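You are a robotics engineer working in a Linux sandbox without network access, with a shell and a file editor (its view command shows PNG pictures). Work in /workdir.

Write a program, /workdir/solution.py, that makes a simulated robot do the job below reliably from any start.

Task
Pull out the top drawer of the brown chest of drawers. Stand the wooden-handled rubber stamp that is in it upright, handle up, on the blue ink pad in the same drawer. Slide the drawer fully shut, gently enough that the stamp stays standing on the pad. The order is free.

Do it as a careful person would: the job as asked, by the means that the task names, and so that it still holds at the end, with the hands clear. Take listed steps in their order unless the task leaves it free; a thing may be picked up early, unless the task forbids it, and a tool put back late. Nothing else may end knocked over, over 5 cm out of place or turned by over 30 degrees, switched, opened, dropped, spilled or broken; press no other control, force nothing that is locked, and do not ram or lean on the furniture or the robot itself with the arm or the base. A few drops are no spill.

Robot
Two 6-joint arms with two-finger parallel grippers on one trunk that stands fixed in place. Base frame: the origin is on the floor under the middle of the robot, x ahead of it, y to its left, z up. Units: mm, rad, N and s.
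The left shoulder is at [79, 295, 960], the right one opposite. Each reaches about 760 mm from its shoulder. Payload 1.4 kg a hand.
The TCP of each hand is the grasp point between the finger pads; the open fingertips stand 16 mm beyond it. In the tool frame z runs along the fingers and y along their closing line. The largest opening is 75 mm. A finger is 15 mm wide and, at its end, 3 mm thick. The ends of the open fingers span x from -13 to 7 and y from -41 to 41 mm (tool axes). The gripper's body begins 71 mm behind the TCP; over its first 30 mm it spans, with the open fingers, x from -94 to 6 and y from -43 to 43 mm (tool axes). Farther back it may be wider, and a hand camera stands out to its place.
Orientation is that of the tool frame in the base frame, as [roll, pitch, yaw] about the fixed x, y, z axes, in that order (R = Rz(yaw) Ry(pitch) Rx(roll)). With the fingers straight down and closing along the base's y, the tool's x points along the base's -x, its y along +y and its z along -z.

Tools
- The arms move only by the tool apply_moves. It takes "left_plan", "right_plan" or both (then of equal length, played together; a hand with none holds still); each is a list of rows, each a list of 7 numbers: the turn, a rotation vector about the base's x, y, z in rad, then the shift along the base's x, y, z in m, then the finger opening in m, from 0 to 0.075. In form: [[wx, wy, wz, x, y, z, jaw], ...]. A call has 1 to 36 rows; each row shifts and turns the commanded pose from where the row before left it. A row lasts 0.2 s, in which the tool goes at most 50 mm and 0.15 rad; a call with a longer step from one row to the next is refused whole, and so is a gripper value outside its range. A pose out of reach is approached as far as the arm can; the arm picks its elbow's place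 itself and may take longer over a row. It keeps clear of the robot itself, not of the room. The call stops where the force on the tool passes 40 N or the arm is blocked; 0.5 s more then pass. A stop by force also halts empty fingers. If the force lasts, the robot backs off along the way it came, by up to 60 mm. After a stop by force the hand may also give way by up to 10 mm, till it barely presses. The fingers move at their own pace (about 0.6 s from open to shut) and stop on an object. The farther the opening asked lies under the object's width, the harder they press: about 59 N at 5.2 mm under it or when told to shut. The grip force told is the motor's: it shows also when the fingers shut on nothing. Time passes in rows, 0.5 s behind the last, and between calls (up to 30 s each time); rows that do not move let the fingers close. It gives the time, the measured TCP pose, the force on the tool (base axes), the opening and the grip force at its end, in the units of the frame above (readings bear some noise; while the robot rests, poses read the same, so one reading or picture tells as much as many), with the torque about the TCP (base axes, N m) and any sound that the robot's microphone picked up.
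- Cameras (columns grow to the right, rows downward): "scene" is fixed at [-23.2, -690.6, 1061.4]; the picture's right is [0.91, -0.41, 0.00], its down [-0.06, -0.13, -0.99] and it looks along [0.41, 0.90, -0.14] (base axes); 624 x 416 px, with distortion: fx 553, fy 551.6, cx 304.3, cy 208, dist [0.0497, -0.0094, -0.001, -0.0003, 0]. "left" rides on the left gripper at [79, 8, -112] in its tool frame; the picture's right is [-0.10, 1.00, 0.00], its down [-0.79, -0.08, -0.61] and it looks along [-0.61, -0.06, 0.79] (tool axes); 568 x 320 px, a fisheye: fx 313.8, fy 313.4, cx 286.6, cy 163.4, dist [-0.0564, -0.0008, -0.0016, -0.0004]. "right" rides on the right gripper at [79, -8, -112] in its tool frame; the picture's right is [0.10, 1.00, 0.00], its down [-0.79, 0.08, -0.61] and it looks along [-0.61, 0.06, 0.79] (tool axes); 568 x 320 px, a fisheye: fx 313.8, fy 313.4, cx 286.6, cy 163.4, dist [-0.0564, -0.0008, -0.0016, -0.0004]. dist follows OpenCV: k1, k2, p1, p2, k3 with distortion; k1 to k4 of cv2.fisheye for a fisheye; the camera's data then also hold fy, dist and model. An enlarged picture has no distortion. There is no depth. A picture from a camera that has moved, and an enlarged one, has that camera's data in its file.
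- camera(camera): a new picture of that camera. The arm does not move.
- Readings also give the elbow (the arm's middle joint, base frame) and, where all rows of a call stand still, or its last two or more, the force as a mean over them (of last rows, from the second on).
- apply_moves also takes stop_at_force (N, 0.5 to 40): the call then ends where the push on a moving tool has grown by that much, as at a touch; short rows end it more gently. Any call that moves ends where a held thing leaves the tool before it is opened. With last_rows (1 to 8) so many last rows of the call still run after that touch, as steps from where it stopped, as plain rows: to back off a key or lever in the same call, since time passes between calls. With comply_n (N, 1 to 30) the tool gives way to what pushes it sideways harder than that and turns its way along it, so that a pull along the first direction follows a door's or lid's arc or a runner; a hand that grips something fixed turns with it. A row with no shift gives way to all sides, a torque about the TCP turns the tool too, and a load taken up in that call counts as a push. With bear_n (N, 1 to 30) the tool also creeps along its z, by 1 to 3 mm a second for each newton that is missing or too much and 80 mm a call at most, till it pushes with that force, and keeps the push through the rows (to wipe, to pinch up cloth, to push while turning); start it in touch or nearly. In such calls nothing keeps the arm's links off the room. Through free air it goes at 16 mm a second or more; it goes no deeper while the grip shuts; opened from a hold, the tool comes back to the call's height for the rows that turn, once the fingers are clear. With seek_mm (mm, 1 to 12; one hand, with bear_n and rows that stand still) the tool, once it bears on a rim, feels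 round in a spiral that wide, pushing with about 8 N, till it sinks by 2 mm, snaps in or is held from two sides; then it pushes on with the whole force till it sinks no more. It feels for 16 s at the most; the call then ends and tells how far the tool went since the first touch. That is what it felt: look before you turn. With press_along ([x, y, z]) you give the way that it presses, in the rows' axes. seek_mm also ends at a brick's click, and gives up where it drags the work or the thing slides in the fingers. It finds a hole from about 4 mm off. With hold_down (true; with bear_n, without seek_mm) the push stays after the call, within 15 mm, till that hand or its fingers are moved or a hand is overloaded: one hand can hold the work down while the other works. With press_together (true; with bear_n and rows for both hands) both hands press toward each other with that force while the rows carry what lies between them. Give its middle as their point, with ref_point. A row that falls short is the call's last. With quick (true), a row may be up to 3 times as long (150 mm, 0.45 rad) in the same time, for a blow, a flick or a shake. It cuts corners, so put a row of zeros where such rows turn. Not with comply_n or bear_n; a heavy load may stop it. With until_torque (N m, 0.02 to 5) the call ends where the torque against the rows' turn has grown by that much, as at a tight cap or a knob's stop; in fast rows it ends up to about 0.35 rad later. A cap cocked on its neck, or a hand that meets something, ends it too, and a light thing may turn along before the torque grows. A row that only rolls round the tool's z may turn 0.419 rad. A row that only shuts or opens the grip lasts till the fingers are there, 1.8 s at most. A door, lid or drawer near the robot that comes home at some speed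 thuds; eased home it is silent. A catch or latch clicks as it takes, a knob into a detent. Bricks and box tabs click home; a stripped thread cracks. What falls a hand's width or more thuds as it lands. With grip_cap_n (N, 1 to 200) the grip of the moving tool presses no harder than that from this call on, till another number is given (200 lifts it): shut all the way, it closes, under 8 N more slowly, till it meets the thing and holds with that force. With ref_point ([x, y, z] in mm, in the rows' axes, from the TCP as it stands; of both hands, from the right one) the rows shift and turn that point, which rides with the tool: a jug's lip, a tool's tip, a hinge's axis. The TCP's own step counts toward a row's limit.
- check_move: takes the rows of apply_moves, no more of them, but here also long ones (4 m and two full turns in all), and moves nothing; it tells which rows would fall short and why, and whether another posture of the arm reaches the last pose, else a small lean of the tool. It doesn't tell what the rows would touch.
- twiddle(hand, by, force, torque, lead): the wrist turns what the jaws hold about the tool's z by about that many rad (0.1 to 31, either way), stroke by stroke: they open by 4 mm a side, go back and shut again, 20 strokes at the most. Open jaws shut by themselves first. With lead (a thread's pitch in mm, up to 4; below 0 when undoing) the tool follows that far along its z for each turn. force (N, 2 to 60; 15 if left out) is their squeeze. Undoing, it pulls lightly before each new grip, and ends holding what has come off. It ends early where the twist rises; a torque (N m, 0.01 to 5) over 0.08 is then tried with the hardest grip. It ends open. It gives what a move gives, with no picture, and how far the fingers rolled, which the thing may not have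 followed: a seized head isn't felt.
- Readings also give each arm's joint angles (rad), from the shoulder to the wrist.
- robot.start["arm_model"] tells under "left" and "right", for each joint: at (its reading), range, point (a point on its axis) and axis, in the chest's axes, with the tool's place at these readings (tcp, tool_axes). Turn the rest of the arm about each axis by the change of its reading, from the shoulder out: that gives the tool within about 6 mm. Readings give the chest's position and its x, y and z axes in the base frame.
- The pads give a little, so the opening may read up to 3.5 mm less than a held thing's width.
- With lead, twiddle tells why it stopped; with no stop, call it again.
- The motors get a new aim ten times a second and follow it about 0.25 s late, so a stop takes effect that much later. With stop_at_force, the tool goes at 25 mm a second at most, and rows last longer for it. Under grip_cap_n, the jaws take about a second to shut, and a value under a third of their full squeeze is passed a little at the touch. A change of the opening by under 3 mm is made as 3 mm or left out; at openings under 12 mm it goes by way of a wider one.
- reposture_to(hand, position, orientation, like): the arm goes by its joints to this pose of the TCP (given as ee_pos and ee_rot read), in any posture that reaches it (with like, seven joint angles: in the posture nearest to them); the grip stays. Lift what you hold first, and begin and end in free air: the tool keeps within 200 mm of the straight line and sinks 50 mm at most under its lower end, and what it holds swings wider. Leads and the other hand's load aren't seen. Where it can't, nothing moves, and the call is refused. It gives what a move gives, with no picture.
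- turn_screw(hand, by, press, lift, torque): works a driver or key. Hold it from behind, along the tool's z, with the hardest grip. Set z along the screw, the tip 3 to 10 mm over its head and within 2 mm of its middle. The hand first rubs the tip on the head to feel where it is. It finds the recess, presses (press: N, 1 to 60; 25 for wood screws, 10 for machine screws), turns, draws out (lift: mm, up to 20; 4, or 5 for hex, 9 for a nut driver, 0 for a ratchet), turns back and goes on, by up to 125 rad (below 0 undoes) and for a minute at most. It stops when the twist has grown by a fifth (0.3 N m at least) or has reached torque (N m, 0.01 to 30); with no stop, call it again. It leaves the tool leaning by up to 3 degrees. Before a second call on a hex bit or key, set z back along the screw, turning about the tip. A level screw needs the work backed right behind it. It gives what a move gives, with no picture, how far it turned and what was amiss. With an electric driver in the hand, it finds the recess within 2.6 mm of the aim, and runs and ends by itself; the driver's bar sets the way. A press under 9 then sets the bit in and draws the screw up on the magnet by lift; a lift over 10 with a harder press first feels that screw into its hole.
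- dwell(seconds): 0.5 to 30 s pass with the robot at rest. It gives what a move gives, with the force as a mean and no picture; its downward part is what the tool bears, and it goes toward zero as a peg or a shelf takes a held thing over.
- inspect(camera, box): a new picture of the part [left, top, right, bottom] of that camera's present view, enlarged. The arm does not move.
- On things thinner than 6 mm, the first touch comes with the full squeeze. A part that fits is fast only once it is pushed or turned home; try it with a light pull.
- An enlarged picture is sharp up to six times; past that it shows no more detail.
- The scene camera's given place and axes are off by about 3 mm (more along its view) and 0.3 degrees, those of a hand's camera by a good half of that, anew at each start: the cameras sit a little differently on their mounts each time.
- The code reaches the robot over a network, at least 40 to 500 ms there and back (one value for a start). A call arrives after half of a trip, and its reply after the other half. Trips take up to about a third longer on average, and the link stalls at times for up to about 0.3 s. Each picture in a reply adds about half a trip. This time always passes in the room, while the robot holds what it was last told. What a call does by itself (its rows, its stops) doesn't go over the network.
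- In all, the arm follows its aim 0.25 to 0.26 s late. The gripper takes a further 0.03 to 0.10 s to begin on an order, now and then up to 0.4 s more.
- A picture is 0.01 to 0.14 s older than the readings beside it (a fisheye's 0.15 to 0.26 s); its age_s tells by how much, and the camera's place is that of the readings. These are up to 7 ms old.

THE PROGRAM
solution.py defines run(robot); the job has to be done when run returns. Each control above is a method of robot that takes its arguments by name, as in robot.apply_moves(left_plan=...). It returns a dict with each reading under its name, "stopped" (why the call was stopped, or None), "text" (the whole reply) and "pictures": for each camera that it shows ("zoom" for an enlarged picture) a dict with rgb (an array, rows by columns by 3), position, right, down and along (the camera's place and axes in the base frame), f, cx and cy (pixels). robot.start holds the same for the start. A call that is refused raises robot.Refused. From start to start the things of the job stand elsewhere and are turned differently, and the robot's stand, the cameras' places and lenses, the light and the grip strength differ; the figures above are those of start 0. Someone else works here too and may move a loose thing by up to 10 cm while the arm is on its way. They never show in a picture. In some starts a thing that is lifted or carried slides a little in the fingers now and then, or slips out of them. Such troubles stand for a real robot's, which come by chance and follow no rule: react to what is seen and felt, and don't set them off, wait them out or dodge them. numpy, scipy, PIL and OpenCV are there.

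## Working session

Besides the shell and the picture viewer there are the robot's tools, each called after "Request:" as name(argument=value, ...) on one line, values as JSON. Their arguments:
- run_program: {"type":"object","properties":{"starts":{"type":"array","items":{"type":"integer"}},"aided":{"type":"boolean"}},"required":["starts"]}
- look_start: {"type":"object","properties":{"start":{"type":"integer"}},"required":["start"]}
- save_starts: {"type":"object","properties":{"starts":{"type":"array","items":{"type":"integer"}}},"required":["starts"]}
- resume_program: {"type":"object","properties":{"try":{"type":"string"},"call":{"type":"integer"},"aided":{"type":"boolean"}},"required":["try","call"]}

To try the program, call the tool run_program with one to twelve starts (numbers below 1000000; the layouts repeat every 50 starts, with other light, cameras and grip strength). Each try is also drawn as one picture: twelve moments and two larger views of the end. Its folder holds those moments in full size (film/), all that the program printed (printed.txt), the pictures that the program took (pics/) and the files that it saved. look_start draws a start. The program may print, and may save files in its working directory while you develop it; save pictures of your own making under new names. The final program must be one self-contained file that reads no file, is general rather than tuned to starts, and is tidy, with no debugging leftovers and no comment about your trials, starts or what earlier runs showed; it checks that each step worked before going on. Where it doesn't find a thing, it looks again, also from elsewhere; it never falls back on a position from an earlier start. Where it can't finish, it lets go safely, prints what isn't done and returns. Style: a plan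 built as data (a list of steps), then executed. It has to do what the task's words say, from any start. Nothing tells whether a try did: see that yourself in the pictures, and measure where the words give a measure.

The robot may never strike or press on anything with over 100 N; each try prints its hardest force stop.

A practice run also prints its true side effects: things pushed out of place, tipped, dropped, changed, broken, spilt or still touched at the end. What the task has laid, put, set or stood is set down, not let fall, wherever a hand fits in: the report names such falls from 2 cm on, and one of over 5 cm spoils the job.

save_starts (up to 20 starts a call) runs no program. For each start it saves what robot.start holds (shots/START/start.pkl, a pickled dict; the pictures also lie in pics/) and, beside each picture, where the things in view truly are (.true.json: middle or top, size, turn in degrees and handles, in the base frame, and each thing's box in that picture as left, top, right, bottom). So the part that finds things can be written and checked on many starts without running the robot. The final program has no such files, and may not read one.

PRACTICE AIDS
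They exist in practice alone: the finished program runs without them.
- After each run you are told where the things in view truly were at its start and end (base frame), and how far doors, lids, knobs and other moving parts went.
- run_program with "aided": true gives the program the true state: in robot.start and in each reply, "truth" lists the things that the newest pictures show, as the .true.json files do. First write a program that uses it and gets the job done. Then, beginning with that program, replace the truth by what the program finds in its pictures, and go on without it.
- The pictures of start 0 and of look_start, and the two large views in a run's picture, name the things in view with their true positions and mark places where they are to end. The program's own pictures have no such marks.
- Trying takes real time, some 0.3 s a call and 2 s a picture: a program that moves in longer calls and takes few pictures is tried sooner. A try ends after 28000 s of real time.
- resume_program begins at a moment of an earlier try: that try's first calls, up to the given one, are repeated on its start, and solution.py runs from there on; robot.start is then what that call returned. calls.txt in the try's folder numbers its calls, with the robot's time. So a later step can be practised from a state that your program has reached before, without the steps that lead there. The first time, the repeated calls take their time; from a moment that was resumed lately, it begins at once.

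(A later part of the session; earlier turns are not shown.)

```bash
cd /workdir/dev; cat p2_view.py p2a_chest.py; cat dbg1.py; cat x7.py; cat ed.py
```

```text
# ---------------------------------------------------------------- pictures

# Corners of a finger (y counts from its inner face) and of the gripper's body, in the tool frame.
FINGER_CORNERS = np.array([[(x, y, z) for x in xs for y in (0, thick)] for xs, thick, z in
                           [((7, -8), 3, 16), ((7, -42), 12, -20), ((8, -100), 26, -55),
                            ((8, -100), 26, -70)]], float)
BODY_CORNERS = np.array(list(product((8, -98), (-50, 50), (-62, -101))), float)


class View:
    """A picture and the camera that took it."""

    def __init__(self, picture):
        self.rgb = picture["rgb"]
        self.place = np.array(picture["position"], float)
        self.axes = rotmat(rotvec(np.transpose([picture[k] for k in ("right", "down", "along")])))
        self.focal = np.array([picture["f"], picture.get("fy", picture["f"])])
        self.centre = np.array([picture["cx"], picture["cy"]])
        self.fisheye = picture.get("model") == "fisheye"
        self.distortion = np.array(picture.get("dist", np.zeros(5)), float)

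    def pixels(self, points):
        """Where points of the base frame lie in the picture."""
        local = (points - self.place) @ self.axes
        off_axis = norm(local[..., :2]) + 1e-9
        angle = np.minimum(np.arctan2(off_axis, local[..., 2]), 1.4)
        if self.fisheye:
            radius = angle * np.polyval([*self.distortion[3::-1], 1], angle ** 2)
        else:
            radius = np.tan(np.minimum(angle, 0.9))
            radius = radius * np.polyval([*self.distortion[1::-1], 1], radius ** 2)
        return local[..., :2] * (radius / off_axis)[..., None] * self.focal + self.centre

    def rays(self, pixels):
        """Unit directions, in the base frame, of these pixels."""
        undistort = cv2.fisheye.undistortPoints if self.fisheye else cv2.undistortPoints
        flat = (np.reshape(pixels, (-1, 1, 2)) - self.centre) / self.focal
        flat = undistort(flat, np.eye(3), self.distortion).reshape(np.shape(pixels))
        return unit(np.concatenate([flat, np.ones_like(flat[..., :1])], -1)) @ self.axes.T

    def at_height(self, pixels, z):
        rays = self.rays(pixels)
        return self.place + rays * (z - self.place[2]) / rays[..., 2:]

    def lookup(self, image, points):
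        """The image's values at points of the base frame; zero outside the picture."""
        column, row = np.moveaxis(np.rint(self.pixels(points)).astype(int), -1, 0)
        height, width = image.shape
        inside = (column >= 0) & (column < width) & (row >= 0) & (row < height)
        return image[row.clip(0, height - 1), column.clip(0, width - 1)] * inside


class HandView(View):
    """A hand camera's picture; `free` marks the pixels that the gripper leaves uncovered."""

    def __init__(self, picture, tcp, rot, jaw):
        super().__init__(picture)
        self.tcp, self.rot = tcp, rot
        parts = [np.vstack(pair) + [0, jaw / 2, 0] for pair in zip(FINGER_CORNERS, FINGER_CORNERS[1:])]
        covered = np.zeros(self.rgb.shape[:2], np.uint8)
        for corners in parts + [part * [1, -1, 1] for part in parts] + [BODY_CORNERS]:
            edges = np.vstack([np.linspace(a, b, 6) for a, b in combinations(corners, 2)])
            outline = cv2.convexHull(np.rint(self.pixels(tcp + edges @ rot.T)).astype(np.int32))
            cv2.fillConvexPoly(covered, outline, 1)
        self.free = cv2.dilate(covered, np.ones((7, 7), np.uint8)) == 0

    @property
    def mount(self):
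        return (self.place - self.tcp) @ self.rot

    def would_show(self, tcps, rots, points):
        """Which of the points this camera would have in sight from other tool poses."""
        in_tool = (points - tcps[:, None]) @ rots
        return self.lookup(self.free, self.tcp + in_tool @ self.rot.T)


def free_range(eyes, rays, boxes):
    """How far each ray goes from its eye before it meets a box."""
    ranges = np.full(rays.shape[:-1], 1e4)
    for box in np.array(boxes, float):
        low, high = (box[::2] - eyes) / (rays + 1e-9), (box[1::2] - eyes) / (rays + 1e-9)
        entry = np.minimum(low, high).max(-1).clip(0)
        ranges = np.where(entry < np.maximum(low, high).min(-1), np.minimum(ranges, entry), ranges)
    return ranges


def grow(mask, by):
    """The mask, wider by so many pixels all round (narrower below zero)."""
    disc = cv2.getStructuringElement(cv2.MORPH_ELLIPSE, (2 * abs(by) + 1,) * 2)
    return (cv2.dilate if by > 0 else cv2.erode)(mask.astype(np.uint8), disc) > 0




# ---------------------------------------------------------------- finding the chest by its knobs

ALL_KNOBS = np.array([(0, v, z) for z in KNOB_ROWS for v in (KNOB_V, -KNOB_V)])


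def knob_spots(view, radii=3.5 * 1.3 ** np.arange(7)):
    """Column, row and radius of the pale round spots that lie on reddish wood, clearest first."""
    red, green, blue = cv2.split(np.log(view.rgb.astype(np.float32) + 6))
    peaks = []
    for radius in radii:
        shifts = np.rint(1.7 * radius * turn(2, np.arange(12) * np.pi / 6)[:, :2, 0]).astype(int)
        disc = grow(np.pad([[1]], round(radius)), round(radius)).astype(np.float32)

        def around(image, rank):
            soft = cv2.GaussianBlur(image, (0, 0), 0.3 * radius)
            return np.sort([np.roll(soft, shift, (0, 1)) for shift in shifts], 0)[rank]

        wood = around(red - green, 2)
        pale = wood - cv2.filter2D(red - green, -1, disc / disc.sum())
        bright = cv2.filter2D(blue, -1, disc / disc.sum()) - around(blue, 8)
        score = (pale + 0.25 * bright) * ((wood > 0.1) & (pale > 0.04) & (bright > 0.1))
        for row, column in np.argwhere((score > 0.12) & (score == cv2.dilate(score, np.ones((5, 5))))):
            peaks.append((score[row, column] * radius ** 0.25, column, row, radius))
    spots = np.empty((0, 3))
    for _, *spot in sorted(peaks, reverse=True):
        if (norm(spots[:, :2] - spot[:2]) > 1.5 * (spots[:, 2] + spot[2])).all():
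            spots = np.vstack([spots, spot])
    return spots[:20]


class KnobView:
    """The spots in a picture that may be knobs, and how far its camera's pose can be trusted."""

    def __init__(self, view):
        spots = np.vstack([knob_spots(view), (0, 0, 1)])
        self.place, self.rays = view.place, view.rays(spots[:, :2])
        self.distances = KNOB_SIZE / 2 * view.focal[0] / spots[:, 2]
        self.doubt = np.repeat((0.04, 8) if view.fisheye else (0.005, 3), 3)

    def guesses(self):
        """The chests that pairs of spots would belong to."""
        reaches = (np.array(KNOB_ROWS)[:, None] - self.place[2]) / self.rays[:, 2]
        fitting = (reaches > 0.5 * self.distances) & (reaches < 1.6 * self.distances)
        for left, right in permutations((self.place + reaches[..., None] * self.rays)[fitting], 2):
            x, y, _ = left - right
            if abs(np.hypot(x, y) - 2 * KNOB_V) < 50 and y > 100:
                yield Chest(*(left + right)[:2] / 2, np.arctan2(-x, y))

    def pairs(self, chest):
        """Which knobs and spots go together, once the camera's axes are turned a little to suit."""
        lines = chest.to_base(ALL_KNOBS) - self.place
        wanted, ratios = unit(lines), norm(lines)[:, None] / self.distances
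        turns = np.cross(self.rays, wanted[:, None]).reshape(-1, 3)
        turns = np.vstack([np.zeros(3), turns[norm(turns) < 3 * self.doubt[0] + 0.03]])
        turned = self.rays + np.cross(turns[:, None], self.rays)
        gaps = norm(turned[:, None] - wanted[:, None]) + ((ratios < 0.5) | (ratios > 1.6))
        merits = (1 - gaps.min(-1) / 0.05).clip(0).sum(-1) - (norm(turns) / 0.12) ** 2
        gaps = gaps[merits.argmax()]
        knobs = np.flatnonzero(gaps.min(-1) < 0.05)
        return merits.max(), knobs, gaps.argmin(-1)[knobs]

    def errors(self, chest, slip, knobs, spots):
        """Misses of the paired knobs, if the camera's pose is off by `slip` times the doubt."""
        spin, shift = np.split(slip * self.doubt, 2)
        wanted = unit(chest.to_base(ALL_KNOBS[knobs]) - self.place - shift)
        return (self.rays[spots] @ rotmat(spin).T - wanted) / 0.004


def fit_chest(views, chest):
    """Adjust a guess to all views. Gives the chest and how many knobs bear it out."""
    def errors(x):
        misses = [view.errors(Chest(*x[:3]), slip, *pair[1:])
                  for view, slip, pair in zip(views, x[3:].reshape(-1, 6), pairs)]
        misses = np.vstack(misses)
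        return np.r_[(misses / np.sqrt(1 + norm(misses)[:, None] ** 2 / 8)).ravel(), x[3:]]

    for _ in range(2):
        pairs = [view.pairs(chest) for view in views]
        slips = np.zeros(6 * len(views))
        for slip, view, (_, knobs, spots) in zip(slips.reshape(-1, 6), views, pairs):
            turns = np.cross(view.rays[spots], unit(chest.to_base(ALL_KNOBS[knobs]) - view.place))
            slip[:3] = turns.sum(0) / max(len(turns), 1) / view.doubt[0] * (view.doubt[0] > 0.01)
        fit = least_squares(errors, np.r_[chest.x, chest.y, chest.yaw, slips],
                            x_scale=np.r_[10, 10, 0.03, np.ones_like(slips)], max_nfev=30)
        chest = Chest(*fit.x[:3])
    return chest, sum(len(pair[1]) for pair in pairs) - fit.cost / 4


def find_chest(views):
    guesses = [chest for view in views for chest in view.guesses()]
    guesses.sort(key=lambda chest: -sum(view.pairs(chest)[0] for view in views))
    return max((fit_chest(views, chest) for chest in guesses[:8]), key=lambda fit: fit[1], default=(None, 0))


import builtins, pickle, time, traceback, inspect
np.set_printoptions(precision=1, suppress=True, linewidth=170)
_out = open('out.txt', 'w')
def print(*a, **k):
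    builtins.print(*a, file=_out, flush=True)
    if str(a[0]).startswith(('Could', 'Not', 'The', 'Trace', 'RESULT')): builtins.print(*a)
LOG = []
_call = Job.call
def call(self, name, **kw):
    r = _call(self, name, **kw)
    tag = '/'.join(f.function for f in inspect.stack()[1:6])
    LOG.append((tag, r, dict(hand=[h for h in SHOULDERS if h + '_plan' in kw], chest=self.chest and (self.chest.x, self.chest.y, self.chest.yaw, self.chest.out),
        stamp=self.stamp and (self.stamp.place, self.stamp.rot), pad=self.pad and (self.pad.place, self.pad.rot), tape=self.tape, held=self.held and (self.held.grasp.place, self.held.grasp.rot))))
    if name == 'apply_moves':
        a = [a for a in self.arms if a.hand + '_plan' in kw][0]
        g = linkage(a.hand, a.goal)
        print(f"  {len(LOG)} t={r['clock']:.0f} {a.hand[0]} {'/'.join(tag.split('/')[1:4])} n={len(kw[a.hand + '_plan'])} at", a.pose[0], 'off', a.pose[0] - g[0], 'F', a.read('force'), 'w', a.read('grip_width'), r['stopped'] or '', [(k, r[k]) for k in r if 'reach' in k or 'sound' in k or 'hear' in k] or '')
    else:
        print(f"  {len(LOG)} {name} {tag}", [(t['name'][:8], t.get('now', t['centre']), t.get('tilt', '')) for t in r.get('truth', []) if t['name'] in ('top chest drawer', 'size stamp', 'ink pad')] or '')
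    return r
Job.call = call
def _traced(step):
    def action(job):
        print('STEP', step.what); step.action(job); c = job.chest
        print('STATE', np.round([c.x, c.y, np.degrees(c.yaw), c.out], 1), *[(c.from_base(p.place), round(np.degrees(p.yaw))) for p in (job.stamp, job.pad) if p], job.tape is not None and c.from_base(job.tape))
    return replace(step, action=action)
PLAN = [_traced(s) for s in PLAN]
_run = run
def run(robot):
    try:
        _run(robot)
    except Exception:
        print(traceback.format_exc())
    finally:
        pickle.dump(LOG, open('log.pkl', 'wb'))

def knock(job):
    if getattr(job,'knocked',0): return
    job.knocked=1
    ang=job.stamp.yaw+np.pi/2
    d=turn(2,ang)[:,0]
    mid=job.chest.to_base([-140,-40,835])
    if (mid-job.stamp.place)@d<0: d=-d
    m=job.best_move(); arm=m.arm; rot=tool_for(job.stamp,m.grasp)[1]; arm.jaw=0
    p=job.stamp.place+12*UP
    arm.travel(p-45*d+60*UP,rot); arm.glide([p-45*d,p+30*d,p+30*d+70*UP],step=6)
    job.survey()
PLAN.insert(3,_traced(Step('knock',knock,1)))
PLAN[4:7]=[replace(s,back=s.back+1) for s in PLAN[4:7]]
class Ed:
    def __init__(s,f): s.f='/workdir/dev/'+f; s.s=open(s.f).read()
    def rep(s,a,b):
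        assert s.s.count(a)==1,(s.s.count(a),a)
        s.s=s.s.replace(a,b)
    def between(s,a,b,new):
        i=s.s.index(a); j=s.s.index(b,i); s.s=s.s[:i]+new+s.s[j:]
    def __enter__(s): return s
    def __exit__(s,t,*a):
        if t is None: open(s.f,'w').write(s.s)
```

```bash
cd /workdir/dev; cat p2b_things.py
```

```text
# ---------------------------------------------------------------- finding the things in the drawer

HEAD_Z, HEAD_SIZE = 66.0, 29.0
PAD_HEIGHT, FELT_SIZE = 13.5, np.array([102.0, 64.0])
INSIDE = [(INNER_U, depth, -INNER_V, INNER_V, FLOOR_Z, top) for depth, top in ((300, 885), (500, 850))]


@dataclass(frozen=True)
class Pose:
    """The middle of the stamp's head or of the pad's felt, and its axes (x along the long side)."""
    place: np.ndarray
    rot: np.ndarray

    @property
    def yaw(self):
        return np.arctan2(self.rot[1, 0], self.rot[0, 0])

    @property
    def upright(self):
        return self.rot[2, 2] > 0.7

    def carry(self, points):
        return self.place + np.asarray(points) @ self.rot.T

    def own(self, points):
        return (points - self.place) @ self.rot


@dataclass(frozen=True)
class Fit:
    """A fitted pose, how well its outline matches, the share in sight, and how odd the pose is."""
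    pose: Pose
    match: float
    shown: float
    oddity: float
    cost: float

    @property
    def quality(self):
        return self.match * min(self.shown / 0.6, 1) - self.oddity / 40


def slab(length, width, *heights):
    return np.array(list(product((-length / 2, 0, length / 2), (-width / 2, 0, width / 2), heights)))


def lathed(*profile):
    ring = turn(2, np.arange(16) * np.pi / 8)[..., 0]
    return np.vstack([radius * ring + height * UP for height, radius in profile])


class Thing:
    """Convex parts of one colour, `vague` parts that may show others, and the ways it can rest.

    A rest is an orientation and the height that the thing's origin then has.
    """

    def __init__(self, name, plain, vague, origin, rests):
        self.name, self.rests = name, rests
        self.points = np.vstack([*vague, *plain]) - origin * UP
        self.cuts = np.cumsum([len(part) for part in (*vague, *plain)])[:-1]
        self.values = [1] * len(vague) + [2] * len(plain)

    def draw(self, pixels, size):
        """The silhouette for these pixels of its points: 2 on plain parts, 1 on vague ones."""
        mask = np.zeros(size, np.uint8)
        for part, value in zip(np.split(np.rint(16 * pixels).astype(np.int32), self.cuts), self.values):
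            cv2.fillConvexPoly(mask, cv2.convexHull(part), value, shift=4)
        return mask

    def at_rest(self, pose, lift=0.0):
        """The nearest pose in which it rests on the drawer's floor, or `lift` above that."""
        rest, height = max(self.rests, key=lambda rest: pose.rot[2] @ rest[0][2])
        righting = rotmat(np.cross(pose.rot @ rest[2], UP))
        return Pose(np.r_[pose.place[:2], height + lift], righting @ pose.rot)


STAMP = Thing("stamp", [slab(62, 30, 18), lathed((18, 9), (29, 6.5)), lathed((29, 6.5), (47, 7.7)),
                        lathed((47, 7.7), (61, 15), (73, 13.8), (78, 4.5))],
              [slab(62, 30, 4, 18)], HEAD_Z,
              [(np.eye(3), FLOOR_Z + HEAD_Z), (turn(0, np.pi / 2), FLOOR_Z + 15), (turn(1, -1.9), FLOOR_Z + 15)])
PAD = Thing("ink pad", [slab(*FELT_SIZE, 0)], [], 0, [(np.eye(3), FLOOR_Z + PAD_HEIGHT)])


def total(image, mask):
    return cv2.mean(image, mask)[0] * cv2.countNonZero(mask)


def lenient(errors):
    """Errors that count less and less beyond two standard deviations."""
    return 2 * np.sqrt(np.log1p(np.square(errors) / 4))


def shadow_tint(tint, darkness, lining):
    """The tint of the drawer's white lining, which grows with the depth of the shadow on it."""
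    tints, depths = tint[lining], darkness[lining]
    curve = np.minimum(0.2 * darkness, 0.14)
    for depth in np.arange(0.1, 1.5, 0.1):
        alike = np.sort(tints[abs(depths - depth) < 0.08])
        if len(alike) > 2000:
            curve = np.maximum(curve, alike[-2000] * (darkness / depth).clip(None, 1))
    return curve.clip(0).astype(np.float32)


class Sight:
    """What a hand camera shows of the open drawer: maps from -1 (no) over 0 (hidden) to 1 (yes)."""

    def __init__(self, view, chest, stamp=None):
        self.view, self.chest = view, chest
        height, width = view.free.shape
        grid = np.stack(np.meshgrid(np.arange(1.5, width, 4), np.arange(1.5, height, 4)), -1)
        eye, rays = chest.from_base(view.place), view.rays(grid) @ chest.axes
        ranges = free_range(eye, rays, chest.obstacles())
        inside = box_gaps(eye + rays * ranges[..., None], chest.drawn_out(INSIDE)) < 1
        inside, near = cv2.resize(inside.astype(np.uint8), (width, height)), np.zeros_like(view.free)
        if stamp:
            clear = cv2.resize(ranges, (width, height)) > norm(stamp.place - view.place) - 10
            near = grow(self.outline(STAMP, stamp), 25) & grow(clear, -10)
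        self.sure = (grow(inside, -10) | near) & view.free
        self.maybe = (grow(inside, 20) | near) & view.free
        lining = self.sure & ~near
        if lining.sum() < 2000:
            lining, self.sure, self.maybe = view.free, np.zeros_like(near), np.zeros_like(near)

        soft = cv2.GaussianBlur(view.rgb.astype(np.float32), (0, 0), 1)
        logs = np.log(soft + 8)
        lit = lining & (logs[..., 1] > np.percentile(logs[lining, 1], 90) - 0.1)
        red, green, blue = cv2.split(logs - np.median(logs[lit], axis=0))
        warm = red - 0.6 * green - 0.4 * blue
        self.yellow = 2 * green - red - blue > 0.28
        self.dim = cv2.morphologyEx(green, cv2.MORPH_CLOSE, np.ones((71, 71))) - green > 0.8
        felt = self.known(blue - red, 0.17, 0.4)
        wood = self.known(warm - shadow_tint(warm, -green, lining), 0.055, 0.35)
        wood[grow(self.yellow, 2) | ((wood < 0) & (felt < 0) & (green < -1.5))] = 0
        shaded = near & view.free & self.dim & (warm > 0.09)
        if shaded.sum() > 2 * (wood[near] > 0).sum():
            wood[shaded] = 1
        self.maps = {STAMP: wood, PAD: felt}
        slope = norm(np.dstack([cv2.Sobel(soft, -1, *order) for order in ((1, 0), (0, 1))])) / 8
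        ridge = slope / np.maximum(cv2.dilate(slope, np.ones((5, 5))), 2.5 + 0.02 * soft[..., 1])
        self.edges = (ridge ** 2 - 0.3) * self.maybe

    def known(self, value, least, share):
        """Where the value passes both `least` and a share of its nearby peak."""
        limit = np.maximum(least, share * cv2.dilate(cv2.blur(value, (3, 3)), np.ones((7, 7))))
        score = (2 * (value / limit - 1)).clip(-1, 1)
        return np.where(self.sure, score, score.clip(0) * self.maybe).astype(np.float32)

    def outline(self, thing, pose):
        return thing.draw(self.view.pixels(pose.carry(thing.points)), self.view.free.shape) > 0

    def hide_behind(self, stamp):
        """Take no notice of the felt where the stamp covers it."""
        lower = replace(stamp, place=stamp.carry(-4 * UP))
        self.maps[PAD][grow(self.outline(STAMP, stamp) | self.outline(STAMP, lower), 3)] = 0

    def patches(self, mask):
        """Pixels of the mask's patches that have about the size of a thing, largest first."""
        count, labels = cv2.connectedComponents(grow(mask & self.sure, 2).astype(np.uint8))
        found = []
        for label in range(1, count):
            pixels = np.argwhere((labels == label) & mask)[:, ::-1].astype(float)
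            span = self.view.at_height(pixels.mean(0), FLOOR_Z + 25) - self.view.place
            area = len(pixels) * min(norm(span), 800) ** 2 / self.view.focal.prod()
            if len(pixels) > 25 and 250 < area < 12000:
                found.append((area, pixels))
        return [pixels for _, pixels in sorted(found, key=lambda patch: -patch[0])]

    def centred(self, thing, rot, height, pixels):
        """A pose near this height that puts the thing's silhouette over the pixels."""
        view, reaches = self.view, np.arange(100, 800, 4.0)
        pose = Pose(view.place + 250 * view.rays(pixels.mean(0)), rot)
        for _ in range(3):
            own = np.argwhere(self.outline(thing, pose) & self.sure)[:, ::-1]
            if not len(own):
                break
            ray = view.rays(view.pixels(pose.place) + pixels.mean(0) - own.mean(0))
            by_size = norm(pose.place - view.place) * np.sqrt(0.8 * len(own) / len(pixels))
            misfit = np.hypot((view.place[2] + reaches * ray[2] - height) / 8, np.log(reaches / by_size) / 0.2)
            pose = Pose(view.place + reaches[misfit.argmin()] * ray, rot)
        return pose

    def shifted(self, thing, pose, reach):
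        """The pose, moved across the line of sight by up to `reach` mm to cover the most of its map."""
        view, distance = self.view, norm(pose.place - self.view.place)
        by = int(reach * view.focal[0] / distance)
        gains = np.pad(np.maximum(self.maps[thing], 0.35 * self.maps[thing]), by)
        cover = cv2.matchTemplate(gains, self.outline(thing, pose).astype(np.float32), cv2.TM_CCORR)
        shift = np.subtract(cv2.minMaxLoc(cover)[3], by)
        return replace(pose, place=view.place + distance * view.rays(view.pixels(pose.place) + shift))

    def fit(self, thing, start, prior, tries=600):
        """Fit a thing's silhouette to its map and to the edges; `prior` gives a pose's errors."""
        view = self.view
        pixels = view.pixels(start.carry(thing.points))
        extent = max(np.ptp(pixels, axis=0).max(), 10)
        side, zoom = int(1.6 * extent) + 20, 200 / extent
        corner = np.rint((pixels.min(0) + pixels.max(0) - side) / 2)
        crop = np.c_[zoom * np.eye(2), zoom * (0.5 - corner) - 0.5]
        window, edges = (cv2.warpAffine(image, crop, (int(side * zoom),) * 2)
                         for image in (self.maps[thing], self.edges))
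        gains, losses = window.clip(0) / (120 * zoom), window.clip(None, 0) / (340 * zoom)
        line = start.place - view.place
        across = unit(np.cross(line, view.axes[:, 1]))
        steps = np.array([across * norm(line), np.cross(line, across), 3 * line]) / 60

        def pose_for(x):
            return Pose(start.place + x[:3] @ steps, rotmat(x[3:] * [0.05, 0.05, 0.2]) @ start.rot)

        def draw(pose):
            pixels = view.pixels(pose.carry(thing.points))
            return thing.draw((pixels - corner + 0.5) * zoom - 0.5, window.shape)

        def cost(x, sharpness):
            pose = pose_for(x)
            mask = draw(pose)
            rim = (cv2.erode(mask, None) == 0) * mask
            return (np.square(prior(pose)).sum() / 2 - total(gains, mask) - total(losses, mask >> 1)
                    - sharpness * total(edges, rim))

        x = np.zeros(6)
        for size, sharpness in ((1, 0), (0.8, 0.04), (-0.4, 0.04)):
            options = dict(initial_simplex=x + size * np.eye(7, 6, -1), maxfev=tries // 3, xatol=0.03, fatol=0.02)
            result = minimize(cost, x, (sharpness,), "Nelder-Mead", options=options)
            x = result.x
        pose = pose_for(x)
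        mask = draw(pose)
        hits, misses = (window[mask > 0] > 0).sum(), (window[mask > 1] < 0).sum()
        strays = (window[grow(mask, 25) & (mask == 0)] > 0).sum()
        shown = np.count_nonzero(window[mask > 0]) / max(np.count_nonzero(mask), 1)
        return Fit(pose, hits / (hits + misses + strays + 1), shown, np.square(prior(pose)).sum() / 2, result.fun)

    def level(self, resting):
        """The prior for a thing that rests as high and as level as in this pose."""
        def errors(pose):
            doubt = np.hypot(4, 0.04 * norm((pose.place - self.view.tcp)[:2]))
            return np.r_[(pose.place - resting.place)[2] / doubt, (pose.rot[2] - resting.rot[2]) / 0.045]
        return errors

    def search(self, thing):
        """The best fit anywhere in the drawer, if there is a fair one."""
        fits = []
        for rank, (rest, height) in enumerate(thing.rests):
            prior = self.level(Pose(height * UP, rest))
            for pixels in self.patches(self.maps[thing] > 0)[:3]:
                starts = [self.centred(thing, turn(2, yaw) @ rest, height, pixels)
                          for yaw in np.arange(8 if rank else 4) * np.pi / 4]
                rough = min((self.fit(thing, start, prior, 150) for start in starts), key=lambda fit: fit.cost)
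                fit = self.fit(thing, rough.pose, prior)
                u, v, _ = self.chest.from_base(fit.pose.place)
                if INNER_U - 15 < u + self.chest.out < 520 and abs(v) < INNER_V + 20:
                    fits.append(replace(fit, oddity=fit.oddity + 3 * bool(rank)))
            if any(fit.quality > 0.8 for fit in fits):
                break
        return max((fit for fit in fits if fit.quality > 0.25), key=lambda fit: fit.quality, default=None)

    def everything(self):
        """The fits for those of the stamp and the pad that are in sight."""
        stamp = self.search(STAMP)
        if stamp and stamp.quality > 0.5:
            self.hide_behind(stamp.pose)
        return {thing: fit for thing, fit in ((STAMP, stamp), (PAD, self.search(PAD))) if fit}

    def follow(self, thing, guess, reach):
        """The fit for a thing that should rest within `reach` mm of the guess."""
        level = self.level(guess)

        def errors(pose):
            return np.r_[level(pose), lenient((pose.place - guess.place)[:2] / (reach / 3)),
                         lenient(rotvec(pose.rot @ guess.rot.T)[2] / 0.08)]

        return min((self.fit(thing, start, errors) for start in (guess, self.shifted(thing, guess, reach))),
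                   key=lambda fit: fit.cost)

    def in_hand(self, guess):
        """The fit for the stamp in the fingers, where it may have slid or swung from the guess."""
        tool = self.view.rot

        def errors(pose):
            return lenient(np.r_[(pose.place - guess.place) @ tool / [4, 1.5, 4],
                                 rotvec(pose.rot @ guess.rot.T) @ tool / [0.07, 0.14, 0.1]])

        starts = [replace(guess, rot=rotmat(swing * tool[:, 1]) @ guess.rot) for swing in (0, -0.3, 0.3)]
        return min((self.fit(STAMP, start, errors) for start in starts), key=lambda fit: fit.cost)

    def tape_measure(self):
        """Where the black and yellow tape measure stands, if it is in sight."""
        for pixels in self.patches((self.dim | self.yellow) & ~grow(self.maps[STAMP] > 0, 2)):
            if self.yellow[tuple(pixels.astype(int).T[::-1])].sum() > 6:
                return self.view.at_height(pixels.mean(0), FLOOR_Z + 36)
        return None
```

```bash
cd /workdir; ls runs | tail -12; grep -v '^  ' runs/023_start8/out.txt | cut -c1-220; echo; grep -v '^  ' runs/023_start20/out.txt | cut -c1-220
```

```text
020_start6
021_start0
022_start1
022_start21
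022_start24
022_start26
022_start27
022_start4
023_start11
023_start19
023_start20
023_start8
STEP find the chest of drawers
STATE [532.9 -53.2  -0.5   0. ] False
STEP pull out the top drawer
hold knob right [  2. 201. 829.] [ 1.  -0.  -0.3] 142.5
hold rim left [ 41.5 160.  892. ] [-0.  -0.3 -0.9] 342.0
hold rim left [ 41.5 200.  892. ] [-0. -0. -1.] 342.0
hold rim left [ 41.5 160.  892. ] [-0. -0. -1.] 342.0
STATE [532.9 -53.2  -0.5 325.4] False
STEP find the stamp and the ink pad
close ink pad {'ink pad': np.float64(0.94)}
close stamp {'stamp': np.float64(0.94)}
STATE [532.9 -53.2  -0.5 325.4] (array([-166.8,   15.3,  835. ]), 44) (array([-74.5, 150.9, 782.5]), 65) [-193.2  -83.2  805. ]
STEP knock
move left pad_goals merit 19 room 25 z [-0. -0. -1.] [-0. -0. -1.] lean 0.0 [-74.5 150.9 848.5] 0
close ink pad {'stamp': np.float64(0.66), 'ink pad': np.float64(0.91)}
close stamp {'stamp': np.float64(0.63), 'ink pad': np.float64(0.49)}
close stamp {'stamp': np.float64(0.61), 'ink pad': np.float64(0.95)}
close stamp {'stamp': np.float64(0.8)}
STATE [532.9 -53.2  -0.5 325.4] (array([-106.3,  -32.2,  784. ]), 49) (array([-72.8, 150.5, 782.5]), 65) [-197.6  -83.   805. ]
STEP pick up the stamp
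move right lying_goals merit -32 room 0 z [-0.1 -0.1 -1. ] [-0.1  0.  -1. ] lean -0.0 [-105.4  -25.   784. ] -66
see_stamp 0.91 0.99 [ 2.  -1.1  0.6]
see_stamp 0.97 0.86 [ 0.6 -1.6  0.9]
Could not pick up the stamp: the right arm was stopped (stopped in row 7 (right hand): the held thing left the tool; the commanded pose is now the measured one).
STEP find the stamp and the ink pad
close ink pad {'stamp': np.float64(0.51), 'ink pad': np.float64(0.95)}
close stamp {'stamp': np.float64(0.6), 'ink pad': np.float64(0.83)}
close stamp {'stamp': np.float64(0.63), 'ink pad': np.float64(0.91)}
close stamp {'stamp': np.float64(0.74)}
STATE [532.9 -53.2  -0.5 325.4] (array([-108.,  -42.,  784.]), 47) (array([-74.9, 147.1, 782.5]), 65) [-196.  -83.  805.]
STEP knock
STATE [532.9 -53.2  -0.5 325.4] (array([-108.,  -42.,  784.]), 47) (array([-74.9, 147.1, 782.5]), 65) [-196.  -83.  805.]
STEP pick up the stamp
move right floor_goals merit -28 room -5 z [-0.3  0.4 -0.9] [ 0.4 -0.8 -0.5] lean -0.13 [ -60.4 -150.   835. ] -45
see_stamp 0.91 0.99 [ 7.5 -1.   2.7]
Could not pick up the stamp: something holds the right hand back.
STEP find the stamp and the ink pad
close ink pad {'stamp': np.float64(0.68), 'ink pad': np.float64(0.93)}
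close stamp {'stamp': np.float64(0.68), 'ink pad': np.float64(0.95)}
close stamp {'stamp': np.float64(0.65)}
close stamp {'stamp': np.float64(0.75), 'ink pad': np.float64(0.96)}
STATE [532.9 -53.2  -0.5 325.4] (array([-103.4,  -39.5,  784. ]), 46) (array([-73.2, 170.1, 782.5]), 71) [-181.4  -98.2  805. ]
STEP knock
STATE [532.9 -53.2  -0.5 325.4] (array([-103.4,  -39.5,  784. ]), 46) (array([-73.2, 170.1, 782.5]), 71) [-181.4  -98.2  805. ]
STEP pick up the stamp
move right lying_goals merit -36 room -1 z [-0.1 -0.1 -1. ] [-0.1  0.  -1. ] lean 0.0 [-105.4  -25.   784. ] -71
see_stamp 0.92 0.99 [ 0.5 -0.8  1.6]
see_stamp 0.98 0.92 [ 0.5 -3.4 -0.6]
see_stamp 0.97 0.88 [-0.7  0.4 -0.2]
Could not pick up the stamp: the right arm was stopped (stopped in row 6 (right hand): the held thing left the tool; the commanded pose is now the measured one).
STEP find the stamp and the ink pad
close ink pad {'stamp': np.float64(0.61), 'ink pad': np.float64(0.94)}
close stamp {'stamp': np.float64(0.78)}
STATE [532.9 -53.2  -0.5 325.4] (array([-105.2,  -42.1,  784. ]), 55) (array([-72.8, 151.8, 782.5]), 65) [-183.2  -98.5  805. ]
STEP knock
STATE [532.9 -53.2  -0.5 325.4] (array([-105.2,  -42.1,  784. ]), 55) (array([-72.8, 151.8, 782.5]), 65) [-183.2  -98.5  805. ]
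STEP pick up the stamp
move right lying_goals merit -44 room -5 z [-0.1 -0.1 -1. ] [-0.1  0.  -1. ] lean -0.0 [-105.4  -25.   784. ] -65
see_stamp 0.92 0.99 [2.1 1.4 0.4]
see_stamp 0.96 0.91 [ 1.2 -3.8  0.6]
see_stamp 0.97 0.86 [0.  0.1 0.4]
held 0.94 0.54 [ 0.9  0.2 -1.4] [ 0.9 -4.1  0.9]
STATE [532.9 -53.2  -0.5 325.4] (array([-105. ,  -48.2,  870.2]), 53) (array([-72.8, 151.8, 782.5]), 65) [-183.2  -98.5  805. ]
STEP stand the stamp on the pad
move right lying_goals merit -3 room 0 z [-0.1 -0.1 -1. ] [-0.1 -0.1 -1. ] lean 0.03 [-105.4  -24.9  784. ] -65
peek 0.8888888888888888 0.3333333333333333 0 13
move right lying_goals merit -3 room 0 z [-0.1 -0.1 -1. ] [-0.1 -0.1 -1. ] lean 0.03 [-105.4  -24.9  784. ] -65
held 0.94 0.56 [0.  0.3 0. ] [-0.8  0.4  0.3]
STATE [532.9 -53.2  -0.5 325.4] (array([-105.4,  -24.9,  784. ]), -1) (array([-72.8, 151.8, 782.5]), 65) [-183.2  -98.5  805. ]
STEP see that the stamp stands on the felt
Could not see that the stamp stands on the felt: the stamp had to be set down on the way.
STEP find the stamp and the ink pad
close ink pad {'stamp': np.float64(0.65), 'ink pad': np.float64(0.93)}
close stamp {'stamp': np.float64(0.63)}
close stamp {'stamp': np.float64(0.78)}
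STATE [532.9 -53.2  -0.5 325.4] (array([-110.4,  -20.7,  784. ]), 0) (array([-73.4, 150.8, 782.5]), 65) [-185.1 -100.5  805. ]
STEP knock
STATE [532.9 -53.2  -0.5 325.4] (array([-110.4,  -20.7,  784. ]), 0) (array([-73.4, 150.8, 782.5]), 65) [-185.1 -100.5  805. ]
STEP pick up the stamp
move right pad_goals merit -35 room -4 z [-0.   0.6 -0.8] [ 0.8 -0.2 -0.6] lean -0.17 [-73.4 150.8 848.5] 10
see_stamp 0.82 1.0 [ 5.9 -3.1  2.3]
see_stamp 0.76 0.99 [ 0.  -1.8 -3.2]
see_stamp 0.65 0.88 [1.  2.5 4.6]
held 0.94 0.6 [-0.5  0.5 -0. ] [-0.  -0.2 -2.8]
STATE [532.9 -53.2  -0.5 325.4] (array([-103.8,  -25.8,  869.3]), 3) (array([-73.4, 150.8, 782.5]), 65) [-185.1 -100.5  805. ]
STEP stand the stamp on the pad
move right pad_goals merit -8 room 3 z [-0.   0.6 -0.8] [ 0.8 -0.2 -0.6] lean -0.22 [-73.4 150.8 848.5] 10
peek 0.8888888888888888 0.6666666666666666 20 25
held 0.89 0.62 [-0.4 -0.4  0.4] [-0.  -3.   1.1]
see_pad 0.65 0.07 [1.3 7.6 4.5]
move right floor_goals merit 24 room -2 z [ 0.6 -0.1 -0.8] [ 0.7 -0.3 -0.6] lean -0.21 [-60.4   0.  835. ] 0
held 0.94 0.62 [-0.3  0.1  0.3] [0.6 1.6 0.7]
STATE [532.9 -53.2  -0.5 325.4] (array([-60.4,   0. , 835. ]), 65) (array([-73.4, 150.8, 782.5]), 65) [-185.1 -100.5  805. ]
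STEP see that the stamp stands on the felt
Could not see that the stamp stands on the felt: the stamp had to be set down on the way.
STEP find the stamp and the ink pad
close ink pad {'stamp': np.float64(0.86), 'ink pad': np.float64(0.94)}
close stamp {'stamp': np.float64(0.92)}
STATE [532.9 -53.2  -0.5 325.4] (array([-59.9,   8.2, 835. ]), 65) (array([-76.6, 147.8, 782.5]), 66) [-175.   -93.8  805. ]
STEP knock
STATE [532.9 -53.2  -0.5 325.4] (array([-59.9,   8.2, 835. ]), 65) (array([-76.6, 147.8, 782.5]), 66) [-175.   -93.8  805. ]
STEP pick up the stamp
move left pad_goals merit 22 room 25 z [ 0.3 -0.3 -0.9] [ 0.3 -0.3 -0.9] lean 0.24 [-76.6 147.8 848.5] 0
see_stamp 0.91 1.0 [ 2.7 -6.2 -1.6]
see_stamp 0.92 1.0 [ 3.6 -2.   1.3]
see_stamp 0.9 1.0 [ 0.3  0.4 -0.5]
see_stamp 0.92 1.0 [ 0.1 -0.5  0.6]
held 0.94 0.94 [-1.1  0.1 -0.1] [ 1.8  3.  -1.1]
STATE [532.9 -53.2  -0.5 325.4] (array([-50.2,  -1.5, 871. ]), 62) (array([-76.6, 147.8, 782.5]), 66) [-175.   -93.8  805. ]
STEP stand the stamp on the pad
move left pad_goals merit 30 room 30 z [ 0.3 -0.3 -0.9] [ 0.3 -0.3 -0.9] lean 0.28 [-76.6 147.8 848.5] 0
peek 0.6666666666666666 0.6666666666666666 13 14
move left pad_goals merit 30 room 30 z [ 0.3 -0.3 -0.9] [ 0.3 -0.3 -0.9] lean 0.28 [-76.6 147.8 848.5] 0
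held 0.95 0.95 [-1.2  0.2  0.7] [-1.7  0.5  1.6]
see_pad 0.95 0.39 [ 9.8  7.2 -3.2]
STATE [532.9 -53.2  -0.5 325.4] (array([-66.9, 155.2, 848.5]), 66) (array([-66.9, 155.2, 782.5]), 65) [-175.   -93.8  805. ]
STEP see that the stamp stands on the felt
check 0.89 0.97 1.6 [ 8.2 -6.4 -0.3] [ 1.7 -3.8]
see_pad 0.82 0.57 [-8.5  8.7  3.3]
RESULT [-1.2 -7.8 -0.2] -10.808597521558067
STATE [532.9 -53.2  -0.5 325.4] (array([-66.9, 155.2, 848.5]), 66) (array([-66.9, 155.2, 782.5]), 65) [-175.   -93.8  805. ]
STEP slide the drawer shut
hold rim right [  41.5 -160.   892. ] [-0. -0. -1.] 122.0406849910296
hold face left [  9. 120. 830.] [ 1.  -0.  -0.3] 0.0
STATE [532.9 -53.2  -0.5   0. ] False
STEP take the hands clear
STATE [532.9 -53.2  -0.5   0. ] False
The stamp stands on the ink pad and the drawer is shut.

STEP find the chest of drawers
STATE [583.7  -6.   -0.8   0. ] False
STEP pull out the top drawer
hold knob left [  2. 201. 829.] [ 0.9 -0.  -0.4] 157.20833333333331
hold knob right [  2. 201. 829.] [ 1.  -0.  -0.3] 198.6752714978686
hold rim left [ 41.5 120.  892. ] [-0.  -0.3 -0.9] 343.0
STATE [583.7  -6.   -0.8 343. ] False
STEP find the stamp and the ink pad
close ink pad {'stamp': np.float64(0.84), 'ink pad': np.float64(0.95)}
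close stamp {'stamp': np.float64(0.91), 'ink pad': np.float64(0.91)}
STATE [583.7  -6.   -0.8 343. ] (array([-186.5, -112.7,  835. ]), 155) (array([-115. ,   50.3,  782.5]), 72) [-197.7 -274.   805. ]
STEP knock
move right pad_goals merit 16 room 28 z [-0.2  0.5 -0.9] [ 0.4  0.3 -0.9] lean 0.0 [-115.    50.3  848.5] 0
close ink pad {'stamp': np.float64(0.68), 'ink pad': np.float64(0.95)}
close stamp {'stamp': np.float64(0.75), 'ink pad': np.float64(0.93)}
STATE [583.7  -6.   -0.8 343. ] (array([-157.7,  -37.5,  784. ]), 152) (array([-113.6,   56.8,  782.5]), 68) [-222.4 -255.6  805. ]
STEP pick up the stamp
move left pad_goals merit -40 room 2 z [-0.2 -0.4 -0.9] [ 0.6 -0.6 -0.5] lean 0.13 [-113.6   56.8  848.5] -19
see_stamp 0.8 0.85 [ 3.8 -2.   3.6]
see_stamp 0.83 1.0 [2.  0.4 0.3]
held 0.87 0.95 [ 0.8  0.2 -1.7] [ 1.   0.9 -2.8]
STATE [583.7  -6.   -0.8 343. ] (array([-155.4,  -37. ,  869. ]), 154) (array([-107.9,   55.3,  782.5]), 68) [-222.4 -255.6  805. ]
STEP stand the stamp on the pad
move left pad_goals merit -5 room 13 z [-0.2 -0.4 -0.9] [ 0.6 -0.6 -0.5] lean 0.17 [-107.9   55.3  848.5] -19
peek 1.0 0.3333333333333333 15 30
held 0.88 0.93 [ 0.5  0.4 -1.4] [ 1.8 -0.1  0.3]
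see_pad 0.96 1.0 [-1.   1.9 -4. ]
move left pad_goals merit -6 room 10 z [ 0.4 -0.3 -0.9] [ 0.7 -0.6 -0.5] lean 0.18 [-108.9   57.2  848.5] -19
held 0.88 0.92 [ 0.7  1.1 -8.6] [-0.2  5.4 -0.6]
see_pad 0.66 0.03 [-0.1 12.8 -3.3]
STATE [583.7  -6.   -0.8 343. ] (array([-108.9,   57.2,  848.5]), 47) (array([-108.9,   57.2,  782.5]), 67) [-222.4 -255.6  805. ]
STEP see that the stamp stands on the felt
check 0.3 0.84 1.5 [ 12.7 -13.4  -3.7] [-0.6  0.1]
Could not see that the stamp stands on the felt: the stamp does not stand where it was put.
STEP find the stamp and the ink pad
close ink pad {'stamp': np.float64(0.83), 'ink pad': np.float64(0.81)}
close stamp {'stamp': np.float64(0.85), 'ink pad': np.float64(0.81)}
STATE [583.7  -6.   -0.8 343. ] (array([-91.4,  44.2, 848.5]), 49) (array([-98.6,  52.3, 782.5]), 69) [-208.3 -288.6  805. ]
STEP knock
STATE [583.7  -6.   -0.8 343. ] (array([-91.4,  44.2, 848.5]), 49) (array([-98.6,  52.3, 782.5]), 69) [-208.3 -288.6  805. ]
STEP pick up the stamp
move right pad_goals merit 27 room 30 z [ 0.4  0.2 -0.9] [ 0.3  0.4 -0.9] lean 0.0 [-98.6  52.3 848.5] 0
see_stamp 0.91 0.96 [-3.1 -3.8  1.1]
see_stamp 0.91 0.99 [-2.2  2.3  0.3]
see_stamp 0.91 0.98 [ 1.8 -1.8  0.5]
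held 0.9 0.94 [-1.2 -0.8 -0.5] [-0.1  1.9 -0.2]
STATE [583.7  -6.   -0.8 343. ] (array([-95.7,  38.1, 868.2]), 50) (array([-102.1,   49. ,  782.5]), 69) [-208.3 -288.6  805. ]
STEP stand the stamp on the pad
move right pad_goals merit 29 room 30 z [ 0.4  0.2 -0.9] [ 0.3  0.4 -0.9] lean -0.0 [-102.1   49.   848.5] 0
peek 0.6666666666666666 0.6666666666666666 5 6
move right pad_goals merit 29 room 30 z [ 0.4  0.2 -0.9] [ 0.3  0.4 -0.9] lean -0.0 [-102.1   49.   848.5] 0
held 0.91 0.94 [-0.5 -0.1  1.3] [0.3 0.6 0.5]
see_pad 0.97 0.24 [ 0.9  3.4 -0.2]
STATE [583.7  -6.   -0.8 343. ] (array([-101.2,   52.5,  848.5]), 69) (array([-101.2,   52.5,  782.5]), 70) [-208.3 -288.6  805. ]
STEP see that the stamp stands on the felt
check 0.87 1.0 0.3 [ 3.4  2.8 -3.3] [-0.7  0.4]
see_pad 0.94 0.56 [-1.8 -1.4 -5.1]
RESULT [ 1.7 -2.1 -3.2] -16.642544266361675
STATE [583.7  -6.   -0.8 343. ] (array([-101.2,   52.5,  848.5]), 69) (array([-101.2,   52.5,  782.5]), 70) [-208.3 -288.6  805. ]
STEP slide the drawer shut
hold rim right [  41.5 -160.   892. ] [ 0.   0.3 -0.9] 128.625
hold face left [   9. -120.  830.] [ 1.  -0.  -0.3] 0.0
STATE [583.7  -6.   -0.8   0. ] False
STEP take the hands clear
STATE [583.7  -6.   -0.8   0. ] False
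The stamp stands on the ink pad and the drawer is shut.
```

```bash
cd /workdir; grep -n 'ease_out\|move_drawer' runs/023_start8/out.txt | cut -c1-200 | head -40
```

```text
11:  7 camera picture/knob_offset/take_drawer/move_drawer/open_drawer [('top ches', 0.0, '')]
13:  9 t=20 r grip/take_drawer/move_drawer n=2 at [536.5 153.1 839.1] off [-0.3 -4.3  1.1] F [-0.6  0.5  1.9] w 34.2  
14:  10 t=24 r slide/move_drawer/open_drawer n=13 at [493.  158.7 839.7] off [-43.8   1.3   1.7] F [16.8  6.6  0.2] w 34.2  
15:  11 t=26 r slide/move_drawer/open_drawer n=9 at [449.6 159.7 839.5] off [-87.2   2.3   1.5] F [14.3  2.8 -0.2] w 34.2  
16:  12 t=29 r slide/move_drawer/open_drawer n=9 at [401.4 160.5 838.7] off [-135.4    3.1    0.7] F [14.   1.6 -0.9] w 34.2  
17:  13 t=30 r slide/move_drawer/open_drawer n=3 at [396.1 160.8 838.4] off [-140.7    3.4    0.4] F [13.6 -2.1  1.6] w 34.2  
18:  14 t=32 r relax/move_drawer/open_drawer n=5 at [400.  156.8 838.8] off [-136.8   -0.6    0.8] F [ 0.7 -6.8 -0.3] w 34.2  
19:  15 t=33 r grip/release/move_drawer n=2 at [396.8 159.2 838.8] off [-3.2  2.4 -0. ] F [ 0.  -1.6 -0.4] w 75.0  
25:  20 t=52 l grip/take_drawer/move_drawer n=2 at [443.4 107.5 892.6] off [ 1.1 -0.1  0.6] F [1.  2.3 1.2] w 30.5  
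26:  21 t=56 l slide/move_drawer/open_drawer n=16 at [401.9 108.9 892. ] off [-40.4   1.3  -0. ] F [15.5  2.   1.4] w 30.8  
27:  22 t=59 l slide/move_drawer/open_drawer n=9 at [359.3 109.6 891.8] off [-83.    2.   -0.2] F [15.5  0.8  2. ] w 30.8  
28:  23 t=61 l slide/move_drawer/open_drawer n=7 at [313.5 110.7 891.9] off [-128.8    3.1   -0.1] F [15.   2.2  1.4] w 30.5  
29:  24 t=63 l slide/move_drawer/open_drawer n=6 at [262.3 112.2 892.3] off [-180.     4.6    0.3] F [14.2  2.4  2.6] w 30.5  
30:  25 t=64 l slide/move_drawer/open_drawer n=3 at [244.  112.4 892.3] off [-198.3    4.8    0.3] F [14.8  1.4  2.2] w 30.5  
31:  26 t=66 l relax/move_drawer/open_drawer n=6 at [247.9 110.3 892.9] off [-194.4    2.7    0.9] F [-0.3  1.  -3.3] w 30.5  
32:  27 t=67 l grip/release/move_drawer n=2 at [245.5 112.9 892.4] off [-2.4  2.6 -0.5] F [ 1.9 -1.   1.4] w 74.8  
37:  31 t=78 l grip/take_drawer/move_drawer n=2 at [249.  150.  891.3] off [-1.2  0.6 -0.7] F [ 2.1 -0.3  3.6] w 30.5  
38:  32 t=80 l slide/move_drawer/open_drawer n=9 at [243.3 151.2 891.7] off [-6.9  1.8 -0.3] F [15.6 -0.5  2.9] w 30.2  
39:  33 t=82 l relax/move_drawer/open_drawer n=5 at [246.2 149.6 891.4] off [-4.   0.2 -0.6] F [ 5.1 -1.5  0.1] w 30.2  
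40:  34 t=83 l grip/release/move_drawer n=2 at [245.5 150.  891.4] off [-0.7  0.4  0. ] F [-0.2 -0.6 -0.4] w 75.0  
45:  38 t=93 l grip/take_drawer/move_drawer n=2 at [247.4 109.7 891. ] off [-2.6  0.3 -1. ] F [1.1 0.4 3.1] w 30.5  
46:  39 t=96 l slide/move_drawer/open_drawer n=9 at [241.9 110.8 891.5] off [-8.1  1.4 -0.5] F [16.  -2.3  2.1] w 30.2  
47:  40 t=97 l relax/move_drawer/open_drawer n=4 at [244.8 109.7 891.2] off [-5.2  0.3 -0.8] F [ 2.5 -1.2 -0.1] w 30.2  
48:  41 t=99 l grip/release/move_drawer n=2 at [242.8 110.1 891.2] off [-2.   0.4  0. ] F [ 1.6 -0.7  0.3] w 74.5  
421:  298 t=734 r settle/take_drawer/move_drawer n=2 at [ 245.1 -210.8  891.8] off [-2.4 -0.2 -0.2] F [ 2.3 -0.8 -1.6] w 74.5  
422:  299 t=736 r grip/take_drawer/move_drawer n=2 at [ 241.8 -210.6  892.6] off [-5.7 -0.   0.6] F [-0.7 -0.7  0.9] w 30.2  
423:  300 t=740 r slide/move_drawer/shut_drawer n=16 at [ 280.1 -212.5  891.7] off [32.6 -1.9 -0.3] F [-17.   -0.9  -1. ] w 30.2  
424:  301 t=742 r slide/move_drawer/shut_drawer n=9 at [ 321.2 -213.2  891.6] off [73.7 -2.6 -0.4] F [-16.3   0.4  -1.8] w 30.2  
425:  302 t=745 r slide/move_drawer/shut_drawer n=9 at [ 363.6 -213.7  891.5] off [116.1  -3.1  -0.5] F [-17.3   0.2  -3.5] w 30.2  
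426:  303 t=747 r slide/move_drawer/shut_drawer n=9 at [ 408.1 -214.   891.6] off [160.6  -3.4  -0.4] F [-20.8  -2.5  -3.9] w 30.0  
427:  304 t=749 r slide/move_drawer/shut_drawer n=6 at [ 441.7 -214.3  891.7] off [194.2  -3.7  -0.3] F [-21.2  -0.1  -4.1] w 30.0  
428:  305 t=752 r relax/move_drawer/shut_drawer n=9 at [ 438.4 -213.6  891.3] off [190.9  -3.   -0.7] F [2.7 0.2 1.1] w 30.0  
429:  306 t=753 r grip/release/move_drawer n=2 at [ 440.3 -213.9  891.2] off [ 1.9 -0.3 -0.1] F [1.5 0.2 1.1] w 74.2  
436:  312 t=774 l slide/move_drawer/shut_drawer n=12 at [462.9  66.  834.9] off [51.7 -1.9  4.9] F [-15.9   3.2   2.2] w 0.0  
437:  313 t=777 l slide/move_drawer/shut_drawer n=9 at [514.2  65.7 835.2] off [103.   -2.2   5.2] F [-15.2   2.5   2.3] w 0.0  
438:  314 t=778 l slide/move_drawer/shut_drawer n=3 at [521.1  65.8 834.9] off [109.9  -2.1   4.9] F [-17.    2.4   3.7] w 0.0  
439:  315 t=779 l slide/ease_home/move_drawer n=4 at [523.   66.1 835.3] off [111.8  -1.8   5.3] F [-16.1   2.8   2.1] w 0.0  
440:  316 t=781 l slide/ease_home/move_drawer n=3 at [527.   66.5 835.4] off [115.8  -1.4   5.4] F [-15.4   2.5   3.7] w 0.0  
441:  317 t=782 l slide/ease_home/move_drawer n=3 at [530.5  66.5 835.5] off [119.3  -1.4   5.5] F [-16.3   3.7   3.1] w 0.0  
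442:  318 t=784 l slide/ease_home/move_drawer n=3 at [535.4  66.7 835.7] off [124.2  -1.2   5.7] F [-16.1   2.3   3.2] w 0.0  
```

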